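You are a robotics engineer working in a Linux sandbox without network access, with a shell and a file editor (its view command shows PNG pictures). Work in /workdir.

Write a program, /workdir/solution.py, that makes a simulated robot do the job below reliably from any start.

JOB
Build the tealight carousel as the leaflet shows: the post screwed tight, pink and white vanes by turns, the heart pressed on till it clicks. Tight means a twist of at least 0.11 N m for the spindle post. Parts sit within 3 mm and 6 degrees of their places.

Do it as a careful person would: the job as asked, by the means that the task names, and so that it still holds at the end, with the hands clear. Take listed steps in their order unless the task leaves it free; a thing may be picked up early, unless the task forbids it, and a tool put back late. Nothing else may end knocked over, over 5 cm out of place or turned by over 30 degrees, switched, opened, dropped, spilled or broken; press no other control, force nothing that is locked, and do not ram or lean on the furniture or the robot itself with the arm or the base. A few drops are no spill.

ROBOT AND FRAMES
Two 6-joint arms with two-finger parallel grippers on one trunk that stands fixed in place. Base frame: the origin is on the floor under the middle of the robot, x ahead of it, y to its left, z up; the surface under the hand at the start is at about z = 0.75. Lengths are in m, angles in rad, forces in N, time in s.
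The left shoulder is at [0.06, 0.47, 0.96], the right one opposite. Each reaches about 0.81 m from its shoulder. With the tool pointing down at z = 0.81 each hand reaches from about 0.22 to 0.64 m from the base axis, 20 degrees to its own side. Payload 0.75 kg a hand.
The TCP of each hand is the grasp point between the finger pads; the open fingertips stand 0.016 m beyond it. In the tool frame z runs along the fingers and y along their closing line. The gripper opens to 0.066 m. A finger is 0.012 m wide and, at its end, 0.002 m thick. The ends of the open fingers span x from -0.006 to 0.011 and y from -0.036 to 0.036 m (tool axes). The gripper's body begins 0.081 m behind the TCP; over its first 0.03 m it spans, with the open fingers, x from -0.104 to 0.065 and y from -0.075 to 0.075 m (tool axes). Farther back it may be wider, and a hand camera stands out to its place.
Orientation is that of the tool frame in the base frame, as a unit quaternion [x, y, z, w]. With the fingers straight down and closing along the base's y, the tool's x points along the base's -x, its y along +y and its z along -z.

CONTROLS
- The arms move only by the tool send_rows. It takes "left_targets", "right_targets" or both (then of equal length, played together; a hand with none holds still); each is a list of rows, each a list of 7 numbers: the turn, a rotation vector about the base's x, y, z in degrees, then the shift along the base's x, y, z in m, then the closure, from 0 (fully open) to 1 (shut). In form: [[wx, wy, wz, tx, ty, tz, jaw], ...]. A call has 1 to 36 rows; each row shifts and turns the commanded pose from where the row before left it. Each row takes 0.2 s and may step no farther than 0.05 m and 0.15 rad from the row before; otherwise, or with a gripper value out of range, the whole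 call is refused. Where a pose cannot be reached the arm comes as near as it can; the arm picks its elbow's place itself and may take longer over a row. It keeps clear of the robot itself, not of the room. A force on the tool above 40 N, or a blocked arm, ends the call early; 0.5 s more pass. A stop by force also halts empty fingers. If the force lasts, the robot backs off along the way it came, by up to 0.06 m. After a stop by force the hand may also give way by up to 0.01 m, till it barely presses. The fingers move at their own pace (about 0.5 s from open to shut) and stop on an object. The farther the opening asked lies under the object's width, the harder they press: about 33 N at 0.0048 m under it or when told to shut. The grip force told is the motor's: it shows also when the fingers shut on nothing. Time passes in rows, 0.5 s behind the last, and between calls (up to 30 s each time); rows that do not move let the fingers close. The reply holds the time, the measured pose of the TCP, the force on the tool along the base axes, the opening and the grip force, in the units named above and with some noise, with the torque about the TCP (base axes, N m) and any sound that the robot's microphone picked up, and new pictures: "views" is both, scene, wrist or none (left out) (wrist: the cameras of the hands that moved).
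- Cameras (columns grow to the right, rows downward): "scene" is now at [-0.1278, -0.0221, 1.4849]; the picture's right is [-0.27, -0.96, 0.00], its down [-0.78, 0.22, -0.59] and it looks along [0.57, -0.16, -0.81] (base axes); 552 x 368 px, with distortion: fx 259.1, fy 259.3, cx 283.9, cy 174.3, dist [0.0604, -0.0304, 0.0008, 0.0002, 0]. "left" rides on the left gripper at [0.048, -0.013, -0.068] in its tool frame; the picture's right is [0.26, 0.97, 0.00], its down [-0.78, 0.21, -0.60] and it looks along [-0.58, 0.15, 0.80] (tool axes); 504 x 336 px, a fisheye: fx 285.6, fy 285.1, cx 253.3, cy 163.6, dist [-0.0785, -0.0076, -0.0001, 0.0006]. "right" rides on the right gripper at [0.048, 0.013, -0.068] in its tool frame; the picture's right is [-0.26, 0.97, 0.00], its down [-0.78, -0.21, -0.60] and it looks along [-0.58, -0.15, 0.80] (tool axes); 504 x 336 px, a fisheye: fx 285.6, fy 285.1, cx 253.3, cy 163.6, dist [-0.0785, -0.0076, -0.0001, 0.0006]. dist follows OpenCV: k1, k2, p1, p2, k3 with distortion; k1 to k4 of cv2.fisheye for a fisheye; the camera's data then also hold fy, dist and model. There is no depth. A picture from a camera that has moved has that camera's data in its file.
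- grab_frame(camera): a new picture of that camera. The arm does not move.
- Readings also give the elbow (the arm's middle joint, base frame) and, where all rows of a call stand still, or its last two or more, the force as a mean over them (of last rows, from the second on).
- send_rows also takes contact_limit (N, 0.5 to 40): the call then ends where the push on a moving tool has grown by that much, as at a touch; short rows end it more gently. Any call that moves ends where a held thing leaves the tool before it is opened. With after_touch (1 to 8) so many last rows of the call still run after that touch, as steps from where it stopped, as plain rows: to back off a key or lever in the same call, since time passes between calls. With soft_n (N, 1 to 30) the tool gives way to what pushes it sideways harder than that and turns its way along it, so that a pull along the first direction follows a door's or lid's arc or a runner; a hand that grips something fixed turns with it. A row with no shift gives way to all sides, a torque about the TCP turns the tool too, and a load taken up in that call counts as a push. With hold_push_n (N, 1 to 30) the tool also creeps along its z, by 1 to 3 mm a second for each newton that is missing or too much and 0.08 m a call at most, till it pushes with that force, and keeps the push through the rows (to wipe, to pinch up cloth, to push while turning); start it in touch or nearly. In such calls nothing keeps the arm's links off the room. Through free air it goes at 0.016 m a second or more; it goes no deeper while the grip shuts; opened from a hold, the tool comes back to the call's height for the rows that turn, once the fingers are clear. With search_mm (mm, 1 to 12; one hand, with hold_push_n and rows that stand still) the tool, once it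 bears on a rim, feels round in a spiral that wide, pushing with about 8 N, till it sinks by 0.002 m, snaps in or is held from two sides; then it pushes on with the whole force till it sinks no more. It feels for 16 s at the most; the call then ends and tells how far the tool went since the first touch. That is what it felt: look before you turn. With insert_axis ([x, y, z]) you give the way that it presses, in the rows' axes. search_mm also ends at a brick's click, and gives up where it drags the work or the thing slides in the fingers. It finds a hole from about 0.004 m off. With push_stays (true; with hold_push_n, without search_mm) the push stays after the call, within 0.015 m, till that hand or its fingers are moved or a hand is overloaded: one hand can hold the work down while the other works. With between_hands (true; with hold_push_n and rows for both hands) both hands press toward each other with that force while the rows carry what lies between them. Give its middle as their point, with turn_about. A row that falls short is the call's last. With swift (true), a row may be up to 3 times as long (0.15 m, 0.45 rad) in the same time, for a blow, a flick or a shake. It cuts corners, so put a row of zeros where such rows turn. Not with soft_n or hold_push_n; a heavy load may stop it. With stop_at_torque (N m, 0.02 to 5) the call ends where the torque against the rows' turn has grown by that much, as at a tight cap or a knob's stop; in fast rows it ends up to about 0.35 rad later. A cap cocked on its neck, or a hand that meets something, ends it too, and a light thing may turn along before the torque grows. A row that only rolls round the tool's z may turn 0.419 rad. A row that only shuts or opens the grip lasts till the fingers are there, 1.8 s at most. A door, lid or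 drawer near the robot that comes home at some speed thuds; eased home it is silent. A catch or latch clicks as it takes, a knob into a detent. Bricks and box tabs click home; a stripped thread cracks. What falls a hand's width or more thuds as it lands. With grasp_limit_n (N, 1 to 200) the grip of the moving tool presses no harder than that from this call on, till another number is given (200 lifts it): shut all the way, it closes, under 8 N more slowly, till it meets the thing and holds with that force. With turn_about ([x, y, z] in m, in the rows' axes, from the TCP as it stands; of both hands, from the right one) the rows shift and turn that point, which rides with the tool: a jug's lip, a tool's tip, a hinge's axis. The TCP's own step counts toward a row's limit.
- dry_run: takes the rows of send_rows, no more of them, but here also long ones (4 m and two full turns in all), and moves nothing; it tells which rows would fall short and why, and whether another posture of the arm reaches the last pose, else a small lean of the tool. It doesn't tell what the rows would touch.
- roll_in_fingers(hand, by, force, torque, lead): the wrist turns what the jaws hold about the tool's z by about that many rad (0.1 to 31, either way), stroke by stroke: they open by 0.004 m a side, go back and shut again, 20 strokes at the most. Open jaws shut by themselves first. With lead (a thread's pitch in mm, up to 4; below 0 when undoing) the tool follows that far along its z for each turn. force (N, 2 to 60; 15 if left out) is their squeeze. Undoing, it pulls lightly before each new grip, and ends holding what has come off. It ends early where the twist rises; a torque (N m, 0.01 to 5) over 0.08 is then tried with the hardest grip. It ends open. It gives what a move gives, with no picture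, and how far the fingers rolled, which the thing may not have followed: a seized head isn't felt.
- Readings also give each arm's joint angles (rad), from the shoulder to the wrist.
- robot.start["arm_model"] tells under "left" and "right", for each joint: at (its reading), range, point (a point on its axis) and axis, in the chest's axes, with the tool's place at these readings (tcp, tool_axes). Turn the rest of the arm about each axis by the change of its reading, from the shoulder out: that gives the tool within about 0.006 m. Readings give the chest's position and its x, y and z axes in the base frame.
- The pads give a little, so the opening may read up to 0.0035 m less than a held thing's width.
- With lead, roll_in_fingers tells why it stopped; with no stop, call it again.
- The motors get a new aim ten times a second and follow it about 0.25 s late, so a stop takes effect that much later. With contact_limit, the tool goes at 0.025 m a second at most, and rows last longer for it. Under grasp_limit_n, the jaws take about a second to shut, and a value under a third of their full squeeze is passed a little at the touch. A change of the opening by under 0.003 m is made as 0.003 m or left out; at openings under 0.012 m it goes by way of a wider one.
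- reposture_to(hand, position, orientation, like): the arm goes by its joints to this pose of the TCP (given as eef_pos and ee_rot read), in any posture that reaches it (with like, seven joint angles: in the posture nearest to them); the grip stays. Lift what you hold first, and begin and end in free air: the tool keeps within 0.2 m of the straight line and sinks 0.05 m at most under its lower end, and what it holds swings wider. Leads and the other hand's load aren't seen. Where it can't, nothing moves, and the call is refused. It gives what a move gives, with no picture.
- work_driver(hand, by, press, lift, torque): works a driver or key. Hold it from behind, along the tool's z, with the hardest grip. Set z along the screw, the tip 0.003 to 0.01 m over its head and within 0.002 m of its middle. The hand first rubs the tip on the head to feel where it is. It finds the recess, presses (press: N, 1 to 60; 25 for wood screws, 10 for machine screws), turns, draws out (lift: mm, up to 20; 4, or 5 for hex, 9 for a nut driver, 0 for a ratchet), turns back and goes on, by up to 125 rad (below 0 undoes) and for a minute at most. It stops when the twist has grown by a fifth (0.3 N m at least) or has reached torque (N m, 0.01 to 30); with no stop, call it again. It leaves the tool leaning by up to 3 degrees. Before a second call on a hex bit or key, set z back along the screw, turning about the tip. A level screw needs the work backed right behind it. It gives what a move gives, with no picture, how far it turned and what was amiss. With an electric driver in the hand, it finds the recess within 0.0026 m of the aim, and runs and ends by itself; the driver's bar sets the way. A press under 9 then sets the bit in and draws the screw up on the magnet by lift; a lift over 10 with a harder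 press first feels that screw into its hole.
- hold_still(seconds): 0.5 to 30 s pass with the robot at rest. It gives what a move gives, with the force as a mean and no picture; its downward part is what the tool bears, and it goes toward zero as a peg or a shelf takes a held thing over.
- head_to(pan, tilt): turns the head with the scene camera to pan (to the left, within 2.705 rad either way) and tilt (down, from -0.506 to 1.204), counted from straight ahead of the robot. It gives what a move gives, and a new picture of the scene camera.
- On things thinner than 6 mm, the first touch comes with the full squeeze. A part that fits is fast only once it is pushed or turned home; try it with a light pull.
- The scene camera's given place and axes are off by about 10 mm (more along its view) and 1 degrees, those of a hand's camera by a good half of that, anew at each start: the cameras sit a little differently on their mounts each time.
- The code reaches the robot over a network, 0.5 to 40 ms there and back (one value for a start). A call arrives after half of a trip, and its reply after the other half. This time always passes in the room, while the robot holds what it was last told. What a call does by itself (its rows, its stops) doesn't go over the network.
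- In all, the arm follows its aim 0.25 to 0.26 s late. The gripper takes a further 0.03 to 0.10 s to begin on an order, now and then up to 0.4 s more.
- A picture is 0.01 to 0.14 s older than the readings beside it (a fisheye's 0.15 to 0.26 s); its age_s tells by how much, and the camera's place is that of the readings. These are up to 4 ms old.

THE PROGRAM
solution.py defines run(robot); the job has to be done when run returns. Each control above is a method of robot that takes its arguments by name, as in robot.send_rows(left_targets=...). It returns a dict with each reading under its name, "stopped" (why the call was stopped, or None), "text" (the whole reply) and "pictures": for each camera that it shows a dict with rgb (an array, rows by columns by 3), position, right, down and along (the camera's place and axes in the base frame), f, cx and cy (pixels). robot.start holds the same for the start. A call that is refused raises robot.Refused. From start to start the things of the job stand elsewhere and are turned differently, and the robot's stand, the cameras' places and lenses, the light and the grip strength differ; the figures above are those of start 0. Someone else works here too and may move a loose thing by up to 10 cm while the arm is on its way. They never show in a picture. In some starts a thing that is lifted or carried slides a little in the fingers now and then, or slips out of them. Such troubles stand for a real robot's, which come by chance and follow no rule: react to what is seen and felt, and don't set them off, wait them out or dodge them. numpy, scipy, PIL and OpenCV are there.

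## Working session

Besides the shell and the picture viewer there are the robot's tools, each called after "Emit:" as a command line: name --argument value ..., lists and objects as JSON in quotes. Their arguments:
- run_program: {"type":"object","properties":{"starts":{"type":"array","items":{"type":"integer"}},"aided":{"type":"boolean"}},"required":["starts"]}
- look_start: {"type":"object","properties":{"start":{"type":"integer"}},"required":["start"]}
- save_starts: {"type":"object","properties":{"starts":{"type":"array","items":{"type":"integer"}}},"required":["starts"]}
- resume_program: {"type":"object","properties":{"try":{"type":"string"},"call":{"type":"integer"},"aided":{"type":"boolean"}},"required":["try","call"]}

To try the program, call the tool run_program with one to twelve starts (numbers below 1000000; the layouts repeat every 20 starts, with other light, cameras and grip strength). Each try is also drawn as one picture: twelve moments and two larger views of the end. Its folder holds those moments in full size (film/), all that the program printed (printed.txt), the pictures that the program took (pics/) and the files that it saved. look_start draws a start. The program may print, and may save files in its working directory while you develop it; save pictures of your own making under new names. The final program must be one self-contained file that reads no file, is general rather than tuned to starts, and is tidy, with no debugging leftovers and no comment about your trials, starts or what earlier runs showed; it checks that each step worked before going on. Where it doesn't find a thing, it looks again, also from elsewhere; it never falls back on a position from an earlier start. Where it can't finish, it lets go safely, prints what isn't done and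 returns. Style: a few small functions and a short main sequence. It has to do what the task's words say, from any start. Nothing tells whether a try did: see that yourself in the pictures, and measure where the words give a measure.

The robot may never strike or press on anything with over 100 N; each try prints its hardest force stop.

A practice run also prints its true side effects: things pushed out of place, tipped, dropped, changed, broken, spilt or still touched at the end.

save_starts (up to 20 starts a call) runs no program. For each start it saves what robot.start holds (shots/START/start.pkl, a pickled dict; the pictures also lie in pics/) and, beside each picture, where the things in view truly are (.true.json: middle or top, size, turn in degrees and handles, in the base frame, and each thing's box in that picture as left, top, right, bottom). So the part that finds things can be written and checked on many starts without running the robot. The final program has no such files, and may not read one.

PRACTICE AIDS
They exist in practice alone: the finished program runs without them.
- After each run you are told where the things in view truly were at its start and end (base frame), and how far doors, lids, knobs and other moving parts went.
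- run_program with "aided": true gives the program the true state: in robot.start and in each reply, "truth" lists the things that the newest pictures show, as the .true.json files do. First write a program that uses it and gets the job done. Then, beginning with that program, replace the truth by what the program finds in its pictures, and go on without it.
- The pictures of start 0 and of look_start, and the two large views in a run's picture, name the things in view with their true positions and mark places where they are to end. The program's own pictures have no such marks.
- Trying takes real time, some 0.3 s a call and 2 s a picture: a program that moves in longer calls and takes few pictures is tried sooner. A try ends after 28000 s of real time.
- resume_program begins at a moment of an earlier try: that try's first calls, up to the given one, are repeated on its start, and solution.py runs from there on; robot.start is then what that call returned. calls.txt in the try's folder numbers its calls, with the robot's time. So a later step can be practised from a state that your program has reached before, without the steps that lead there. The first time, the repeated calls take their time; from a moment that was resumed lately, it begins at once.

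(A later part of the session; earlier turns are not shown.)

```bash
cd /workdir; wc -l src/*.py; ls runs | tail -20
```

```text
   91 src/a_geometry.py
  155 src/b_shapes.py
  153 src/c_vision.py
  278 src/d_arm.py
  143 src/e_parts.py
  146 src/f_cell.py
   87 src/g_plan.py
  276 src/h_skills.py
  218 src/i_steps.py
  110 src/j_main.py
 1657 total
038_start68
038_start69
038_start70
038_start71
038_start72
038_start73
039_start74
039_start75
039_start76
039_start77
039_start78
039_start79
039_start80
039_start81
039_start82
039_start83
039_start84
039_start85
040_start74
041_start3
```

```bash
cd /workdir; cat src/a_geometry.py src/b_shapes.py src/c_vision.py
```

```text
import contextlib
import copy
import itertools
from collections import namedtuple
from functools import cached_property, lru_cache, partial

import cv2
import numpy as np
from scipy.spatial import ConvexHull
from scipy.spatial.transform import Rotation

MM = 0.001
UP = np.array([0.0, 0.0, 1.0])
RANDOM = np.random.default_rng(1)


class Trouble(Exception):
    """A step did not come off as planned."""


# ---------------------------------------------------------------- poses (4 x 4 matrices, angles in degrees)

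def pose(position=(0, 0, 0), rotation=None):
    matrix = np.eye(4)
    matrix[:3, 3] = position
    if rotation is not None:
        matrix[:3, :3] = rotation
    return matrix


def shift(x=0.0, y=0.0, z=0.0):
    return pose((x, y, z))


def turn(axis, degrees):
    i, j = {"x": (1, 2), "y": (2, 0), "z": (0, 1)}[axis]
    c, s = np.cos(np.radians(degrees)), np.sin(np.radians(degrees))
    matrix = np.eye(4)
    matrix[i, i], matrix[i, j], matrix[j, i], matrix[j, j] = c, -s, s, c
    return matrix


def inverse(a):
    return pose(-a[:3, :3].T @ a[:3, 3], a[:3, :3].T)


def place(a, points):
    """Points moved by a pose, or by each of many poses."""
    return np.asarray(points) @ a[..., :3, :3].swapaxes(-1, -2) + (a[:3, 3] if a.ndim == 2 else a[:, None, :3, 3])


def nudged(a, step):
    """The pose shifted by step[:3] and turned about its own origin by the rotation vector step[3:]."""
    return pose(a[:3, 3] + step[:3], cv2.Rodrigues(np.array(step[3:], float))[0] @ a[:3, :3])


def search(score, guess, doubt, rounds=7, count=200):
    """The pose with the highest score, found by drawing poses ever closer round the best ones so far."""
    mean = np.zeros(6)
    for _ in range(rounds):
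        steps, poses = RANDOM.multivariate_normal(mean, doubt, count), np.tile(guess, (count, 1, 1))
        poses[:, :3, :3] = Rotation.from_rotvec(steps[:, 3:]).as_matrix() @ guess[:3, :3]
        poses[:, :3, 3] += steps[:, :3]
        best = steps[np.argsort(-score(poses))[:count // 8]]
        mean, doubt = best.mean(0), 0.8 * np.cov(best.T) + 0.2 * doubt
    return nudged(guess, mean)


def difference(a, b):
    """The step that nudges b into a."""
    return np.r_[a[:3, 3] - b[:3, 3], Rotation.from_matrix(a[:3, :3] @ b[:3, :3].T).as_rotvec()]


def unit(v):
    return v / np.maximum(np.linalg.norm(v, axis=-1, keepdims=True), 1e-12)


def heading(v):
    return np.degrees(np.arctan2(v[1], v[0]))


def angle(u, v):
    return np.degrees(np.arccos(np.clip(unit(u) @ unit(v), -1, 1)))


def wrap(degrees, period=360.0):
    return (degrees + period / 2) % period - period / 2


def ramp(x, low, high):
    return np.clip((x - low) / (high - low), 0, 1)


# ---------------------------------------------------------------- shapes (outlines in mm, results in m)

def circle(radius, sides=32, phase=0.0):
    a = np.radians(phase) + np.arange(sides) * 2 * np.pi / sides
    return radius * np.c_[np.cos(a), np.sin(a)]


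def box(x0, x1, y0, y1):
    return np.array([[x0, y0], [x1, y0], [x1, y1], [x0, y1]], float)


class Piece:
    """A convex body between two outlines, with points along its edges.

    A "solid" hides what is behind it, a "wall" does not, a "bore" is a wall seen from within
    and a "mark" is the rim of a hole in a top face. Edges without a colour are not looked for.
    """

    def __init__(self, outline, low, high, colour=None, at=np.eye(4), kind="solid", spacing=1.5, top=None):
        order = -1 if kind in ("bore", "mark") else 1
        lower, upper = (np.c_[ring, np.full(len(ring), z)][::order] for ring, z in ((outline, low), (outline if top is None else top, high)))
        sides = unit(np.cross(np.roll(upper, -1, 0) - lower, upper - np.roll(lower, -1, 0)))
        rows = []
        for i, side in enumerate(sides):
            edges = [(upper[i], upper[i + 1 - len(sides)], UP, side)]
            if kind != "mark":
                edges += [(lower[i], lower[i + 1 - len(sides)], -UP, side), (lower[i], upper[i], sides[i - 1], side)]
            for start, end, first, second in edges:
                count = max(1, round(np.linalg.norm(end - start) / spacing))
                rows += [(start + (end - start) * (k + 0.5) / count, unit(end - start), first, second) for k in range(count)]
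        rows = np.array(rows)
        self.points = place(at, rows[:, 0] * MM)
        self.tangent, self.first, self.second = (rows[:, k] @ at[:3, :3].T for k in (1, 2, 3))
        self.corners = place(at, np.r_[lower, upper] * MM)
        self.normals = np.r_[sides, [UP, -UP]] @ at[:3, :3].T
        self.extent = (self.normals @ self.corners.T).max(1)
        self.middle = self.corners.mean(0)
        self.radius = np.linalg.norm(self.corners - self.middle, axis=1).max()
        self.colour, self.kind = colour, kind

    def crossed(self, points, eye, margin):
        """Which of the lines from the points to the eye pass through the body."""
        aside = np.sum((self.middle - eye) ** 2) - (unit(points - eye) @ (self.middle - eye)) ** 2
        near = np.flatnonzero((aside < (self.radius + 2 * abs(margin)) ** 2) & (self.distance(eye) > 12 * MM))
        depth = self.extent + margin - points[near] @ self.normals.T
        rate = (eye - points[near]) @ self.normals.T
        t = depth / np.where(np.abs(rate) < 1e-9, 1e-9, rate)
        hit = np.zeros(len(points), bool)
        hit[near] = np.where(rate < 0, t, 0).max(1) < np.where(rate < 0, 1, t).min(1)
        return hit

    def skin(self, area=25 * MM ** 2):
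        """The colour, points spread evenly over the surface, and their normals scaled to the area that each stands for."""
        hull = ConvexHull(self.corners)
        a, b, c = self.corners[hull.simplices].swapaxes(0, 1)
        count = int(hull.area / area) + 1
        faces = np.searchsorted(np.cumsum(np.linalg.norm(np.cross(b - a, c - a), axis=1) / 2), (np.arange(count) + 0.5) * hull.area / count)
        u, v = (np.arange(count)[:, None] * step % 1 for step in (0.75488, 0.56984))
        u, v = np.where(u + v > 1, 1 - u, u), np.where(u + v > 1, 1 - v, v)
        return self.colour, a[faces] + u * (b - a)[faces] + v * (c - a)[faces], hull.equations[faces, :3] * hull.area / count

    def distance(self, points):
        return (points @ self.normals.T - self.extent).max(-1)


class Shape:
    def __init__(self, *pieces):
        self.pieces = pieces
        self.bodies = [piece for piece in pieces if piece.kind in ("solid", "wall")]
        self.solids = [piece for piece in pieces if piece.kind == "solid"]
        for name in ("points", "tangent", "first", "second", "corners"):
            setattr(self, name, np.concatenate([getattr(piece, name) for piece in pieces]))
        self.colour = np.concatenate([[piece.colour or ""] * len(piece.points) for piece in pieces])
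        self.marks = np.concatenate([[piece.kind == "mark"] * len(piece.points) for piece in pieces])
        self.middle = (self.corners.min(0) + self.corners.max(0)) / 2
        self.radius = np.linalg.norm(self.corners - self.middle, axis=1).max()

    @cached_property
    def skin(self):
        return [piece.skin() for piece in self.solids if piece.colour not in (None, "any")]

    def outline(self, eye):
        """The edge points that stand out against something of another colour."""
        first, second = (np.einsum("ij,ij->i", normal, eye - self.points) > 0 for normal in (self.first, self.second))
        seen = np.flatnonzero(np.where(self.marks, first, first != second) & (self.colour != ""))
        for solid in self.solids:
            alike = (self.colour[seen] == solid.colour) & ~self.marks[seen]
            seen = seen[~solid.crossed(self.points[seen] + (self.points[seen] - eye) * alike[:, None], eye, -0.05 * MM)]
        return seen

    def hides(self, points, eye, margin):
        return np.any([solid.crossed(points, eye, margin) for solid in self.solids], 0)


def clearance(a, a_pose, b, b_pose, enough):
    """The gap between two shapes, up to enough; below zero where they overlap."""
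    to_b = inverse(b_pose) @ a_pose
    if np.linalg.norm(place(to_b, a.middle) - b.middle) > a.radius + b.radius + enough:
        return enough
    middles, radii = place(to_b, [p.middle for p in a.bodies]), np.array([p.radius for p in a.bodies])
    for other in b.bodies:
        for k in np.flatnonzero(other.distance(middles) - radii < enough):
            own = a.bodies[k]
            enough = min(enough, other.distance(place(to_b, own.points)).min(), own.distance(place(inverse(to_b), other.points)).min())
    return enough


def vane_shape(colour):
    half = np.array([(26, 4), (40.3, 17), (68, 20.8), (76, 12)])
    return Shape(Piece(box(-3.5, 3.5, -3.5, 3.5), -13, 0, "beige"), Piece(box(-4.2, 27.7, -4.8, 4.8), 0, 12.6, colour),
                 Piece(np.r_[half * [1, -1], half[::-1]], -0.9, 0.9, colour, shift(z=6.4 * MM) @ turn("x", 28)))


@lru_cache(None)
def hand_shape(gap_mm):
    """The gripper in its tool frame. Only the fingers' edges are looked for."""
    pieces = [Piece(box(-30, 28, -75, 75), -110, -72, spacing=6), Piece(box(-40, 38, -36, 36), -140, -76, spacing=6),
              Piece(box(36, 63, -26, 26), -102, -70, spacing=6), Piece(box(-111, -40, -23, 23), -145, -95, spacing=6),
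              Piece(box(-32, 30, -36, 36), -230, -140, spacing=10)]
    for sign in (1, -1):
        def section(x0, x1, y0, y1):
            return box(x0, x1, *sorted((sign * (gap_mm / 2 + y0), sign * (gap_mm / 2 + y1))))

        pieces += [Piece(section(-21.3, 19.3, 5.3, 25.7), -40, 14.9, "dark", top=section(-1.55, 8.3, -0.15, 1.75)),
                   Piece(section(-29, 33, 6, 32), -66, -39, spacing=4, top=section(-22, 24, 5, 29))]
    return Shape(*pieces)


RINGS = [turn("z", 45 + 90 * k) @ shift(54 * MM, 0, 16 * MM) for k in range(4)]
BLOCKS = [shift(-70 * MM, y * MM) for y in (-294, -232, -170, 170, 232, 294)]
SOCKETS = [turn("z", 60 * k) @ shift(21 * MM, 0, 18 * MM) for k in range(6)]
STANDS = [Piece(box(-w, w, -w, w), 0, 20, "beige", at, kind) for at in BLOCKS for w, kind in ((12.3, "solid"), (3.75, "mark"))]
BOARD = Shape(Piece(box(-190, 150, -380, 380), -0.02, 0, "teal", kind="wall", spacing=8), *STANDS)
PLINTH = Shape(Piece(circle(84, 64), 0, 15, "grey", spacing=4), Piece(circle(83, 64), 15, 16, "grey", spacing=4),
               Piece(circle(11), 16, 20.3, "gold"), Piece(circle(4, 16), 20.3, 32.3, "gold"),
               *[Piece(circle(r), 0, 6.4, "gold", at, kind) for at in RINGS for r, kind in ((22.6, "wall"), (20, "bore"))])
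KIT = Shape(*BOARD.pieces, *PLINTH.pieces)
TEALIGHT = Shape(Piece(circle(18.9, 48), 0, 15.9, spacing=4), Piece(circle(18.7, 48), 15.9, 16, "wax", spacing=2.5), Piece(circle(0.8, 4), 16, 23))
WAX = Shape(Piece(circle(18.0, 64), 15.15, 15.25, "rosy"))
POST = Shape(Piece(circle(11.8), 0, 15.3, "gold"), Piece(circle(6.7), 15.3, 76.7, "gold"), Piece(circle(12.1), 76.7, 95.4, "gold"),
             Piece(circle(2.8, 16), 95.4, 137, "any"))
HUB = Shape(Piece(circle(33, 6, 30), 0, 18, "brown"), Piece(circle(3.5, 16), 0, 18, "brown", kind="mark"),
            *[Piece(box(-3.82, 3.82, -3.82, 3.82), -18, 0, "brown", at, "mark") for at in SOCKETS])
HEART = Shape(Piece(circle(7.9, 24), 0, 18, "gold"),
              *[Piece(outline, -6.2, 6.2, "red", turn("x", 90)) for outline in (
                  circle(7.3, 24) + [7.6, 35.1], circle(7.3, 24) + [-7.6, 35.1], [(0, 18.3), (12.3, 29.1), (0, 35.1), (-12.3, 29.1)])])
CAROUSEL = Shape(Piece(circle(14, 8), 20, 160, spacing=6), Piece(circle(100, 20), 128, 157, spacing=8))
FOREARM_SHAPE = Shape(Piece(circle(34, 6), 0, 310, spacing=20))
VANES = {colour: vane_shape(colour) for colour in ("pink", "white")}
ROOM = Shape(Piece(box(-190, 150, -380, 380), -30, -2, spacing=100), Piece(box(-400, 500, -600, 600), -200, -11, spacing=200),
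             Piece(box(235, 400, -280, 280), -9, 275, spacing=30))
FIXTURES = Shape(*ROOM.pieces, *STANDS)
TRUNK = Shape(Piece(box(-100, 165, -600, 600), 600, 855, spacing=200))


# ---------------------------------------------------------------- pictures

def colour_maps(rgb):
    """How much each pixel looks like each material."""
    r, g, b = cv2.split(cv2.GaussianBlur(rgb, (0, 0), 0.7))
    total = r + g + b + 30
    red, yellow, light = (r - g) / total, (g - b) / total, (r + g + b) / 3
    neutral = 1 - ramp(np.hypot(red, yellow), 0.04, 0.08)
    return dict(
        pink=ramp(red, 0.04, 0.12) * ramp(-yellow, -0.01, 0.02),
        red=ramp(red, 0.17, 0.27) * ramp(-yellow, -0.03, 0.0),
        wax=ramp(light, 110, 150) * ramp(-yellow, -0.03, -0.005) * ramp(-red, -0.14, -0.1) * ramp(red, -0.05, -0.02),
        rosy=ramp(red + 0.08 * ramp(light, 205, 250), 0.005, 0.06) * ramp(-red, -0.19, -0.15) * ramp(-yellow, -0.04, -0.02) * ramp(light, 80, 120),
        gold=ramp(yellow, 0.06, 0.14),
        beige=ramp(yellow, 0.02, 0.06) * ramp(red, -0.04, 0.0),
        brown=ramp(0.85 * red - yellow, -0.003, 0.012) * ramp(yellow, 0.0, 0.03) * ramp(-light, -200, -160),
        white=neutral * ramp(light, 60, 110),
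        grey=ramp(red, -0.09, -0.05),
        teal=ramp(-red, 0.04, 0.09),
        dark=neutral * ramp(-light, -130, -90),
        any=np.ones_like(r))


def sample(image, pixels):
    pixels = pixels.astype(np.float32)
    return cv2.remap(image, pixels[..., 0], pixels[..., 1], cv2.INTER_LINEAR, borderMode=cv2.BORDER_REPLICATE)


class View:
    """A picture, the pose of its camera and the things (shape, pose) that may stand in the way."""

    def __init__(self, picture, at, screens=()):
        self.rgb = picture["rgb"].astype(np.float32)
        self.maps = colour_maps(self.rgb)
        self.focal = np.array([picture["f"], picture["fy"]])
        self.centre = np.array([picture["cx"], picture["cy"]])
        self.lens, self.fisheye = picture["dist"], picture["model"] == "fisheye"
        self.pose, self.screens = at, list(screens)

    def pixels(self, local):
        """Where points given in the camera's frame appear."""
        off = np.maximum(np.hypot(local[..., 0], local[..., 1]), 1e-9)
        theta = np.minimum(np.arctan2(off, local[..., 2]), 1.5 if self.fisheye else 1.0)
        r, terms = (theta, self.lens[:4]) if self.fisheye else (np.tan(theta), self.lens[:2])
        return self.centre + self.focal * local[..., :2] * (r * np.polyval(np.r_[terms[::-1], 1], r * r) / off)[..., None]

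    def project(self, points):
        return self.pixels(place(inverse(self.pose), points))

    def inside(self, pixels):
        framed = np.all((pixels > 3) & (pixels < np.array(self.rgb.shape[1::-1]) - 4), -1)
        return framed & (np.linalg.norm((pixels - self.centre) / self.focal, axis=-1) < 0.97)

    def evidence(self, colour, points):
        """From 1 where the picture has that colour at the points to -1 where it has another; 0 where it cannot tell."""
        pixels = self.project(points)
        return (2 * sample(self.maps[colour], pixels) - 1) * (1 - sample(self.maps["dark"], pixels)) * self.inside(pixels)

    def shows(self, points, screens=()):
        seen = self.inside(self.project(points))
        for shape, at in [*self.screens, *screens]:
            back = inverse(at)
            seen[seen] = ~shape.hides(place(back, points[seen]), place(back, self.pose[:3, 3]), 0.7 * MM)
        return seen


def find_edges(view, shape, at, seen, reach):
    """Looks across the expected edges for the real ones: their pixels, normals (shorter at close range) and weights."""
    local = inverse(view.pose) @ at
    points, marks = shape.points[seen], shape.marks[seen, None]
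    pixels = view.pixels(place(local, points))
    along = view.pixels(place(local, points + 1e-4 * shape.tangent[seen])) - pixels
    outward = view.pixels(place(local, points + 1e-4 * (shape.first[seen] * ~marks + shape.second[seen]))) - pixels
    normal = unit(along[:, ::-1] * [1, -1])
    normal *= np.sign(np.einsum("ij,ij->i", normal, outward) + 1e-12)[:, None]
    offsets = np.arange(-reach - 3, reach + 4)
    lines = pixels[:, None] + offsets[:, None] * normal[:, None]
    rgb, member = sample(view.rgb, lines), np.zeros(lines.shape[:2], np.float32)
    for colour in set(shape.colour[seen]):
        rows = shape.colour[seen] == colour
        member[rows] = sample(view.maps[colour], lines[rows])
        if colour == "rosy":
            rgb[rows] = 60 * member[rows, :, None]

    def moved(values, by):
        return values[:, 3 + by:4 + by + 2 * reach]

    step = moved(rgb, -1) - moved(rgb, 1) + 0.5 * (moved(rgb, -2) - moved(rgb, 2))
    contrast = np.linalg.norm(step, axis=2)
    peak = (contrast >= np.roll(contrast, 1, 1)) & (contrast >= np.roll(contrast, -1, 1))
    within, without = np.maximum(moved(member, -2), moved(member, -3)), np.minimum(moved(member, 2), moved(member, 3))
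    score = within * np.where(marks, step.sum(2) > 0, 1 - 0.85 * without) * np.minimum(contrast, 150) * peak
    best = np.argmax(score * np.exp(-0.5 * (offsets[3:-3] / (0.8 * reach)) ** 2), 1)
    rows = np.arange(len(seen))
    window = rgb[rows[:, None], best[:, None] + np.arange(1, 6)]
    slope = np.maximum(np.einsum("ijk,ik->ij", window[:, :-1] - window[:, 1:], unit(step[rows, best])), 0) ** 1.5
    offset = best - reach + slope @ [-1.5, -0.5, 0.5, 1.5] / (slope.sum(1) + 1e-6)
    closeness = np.maximum(0.14 / np.linalg.norm(place(local, points), axis=1), 1)
    return pixels + offset[:, None] * normal, normal / closeness[:, None], ramp(score[rows, best], 12, 50)


Fit = namedtuple("Fit", "pose doubt support count")


def fit(views, shape, guess, doubt, reaches=(8, 5, 3, 2), screens=()):
    """Lays the shape's edges on those in the pictures. doubt is the covariance of the guess."""
    at, stiffness = guess, np.linalg.inv(doubt)
    for reach in reaches:
        found = []
        for view in views:
            seen = shape.outline((inverse(at) @ view.pose)[:3, 3])
            seen = seen[view.shows(place(at, shape.points[seen]), screens)]
            if len(seen) > 3:
                found.append((view, shape.points[seen], *find_edges(view, shape, at, seen, reach)))
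        if not found:
            return Fit(guess, doubt, 0.0, 0)

        def misses(trial):
            return np.concatenate([np.einsum("ij,ij->i", v.project(place(trial, p)) - pixels, n) for v, p, pixels, n, _ in found])

        weight = np.concatenate([f[4] for f in found])
        share = np.concatenate([np.full(len(f[4]), 1 / (0.5 + f[4].sum() / 150)) for f in found])
        miss = misses(at)
        slopes = np.array([misses(nudged(at, 1e-5 * axis)) - miss for axis in np.eye(6)]).T / 1e-5
        for scale in np.maximum(0.5, reach / np.array([2, 4, 8, 16])):
            trust = weight * share / (1 + (miss / scale) ** 2) / max(1, scale) ** 2
            information = slopes.T @ (slopes * trust[:, None]) + stiffness
            at = nudged(at, -np.linalg.solve(information, slopes.T @ (trust * miss) + stiffness @ difference(at, guess)))
            miss = misses(at)
    return Fit(at, np.linalg.inv(information), np.mean(weight * (np.abs(miss) < 1.2)), len(miss))


def coverage(views, shape, poses):
    """How many pixels of its own colours the shape covers in each of the poses, less those of other colours."""
    total = np.zeros(len(poses))
    for colour, spots, areas in shape.skin:
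        points, facing = place(poses, spots), areas @ poses[:, :3, :3].swapaxes(1, 2)
        for view in views:
            sight = view.pose[:3, 3] - points
            size = np.maximum(np.einsum("ijk,ijk->ij", facing, sight), 0) / np.einsum("ijk,ijk->ij", sight, sight) ** 1.5
            total += (view.evidence(colour, points) * size).sum(1) * view.focal.prod()
    return total


def spread(mm, degrees):
    """The covariance of a pose that is known to about so many mm and degrees."""
    return np.diag(np.r_[np.broadcast_to(mm, 3) * MM, np.radians(np.broadcast_to(degrees, 3))] ** 2)


def camera_of(picture):
    return pose(picture["position"], Rotation.from_matrix(np.c_[picture["right"], picture["down"], picture["along"]]).as_matrix())
```

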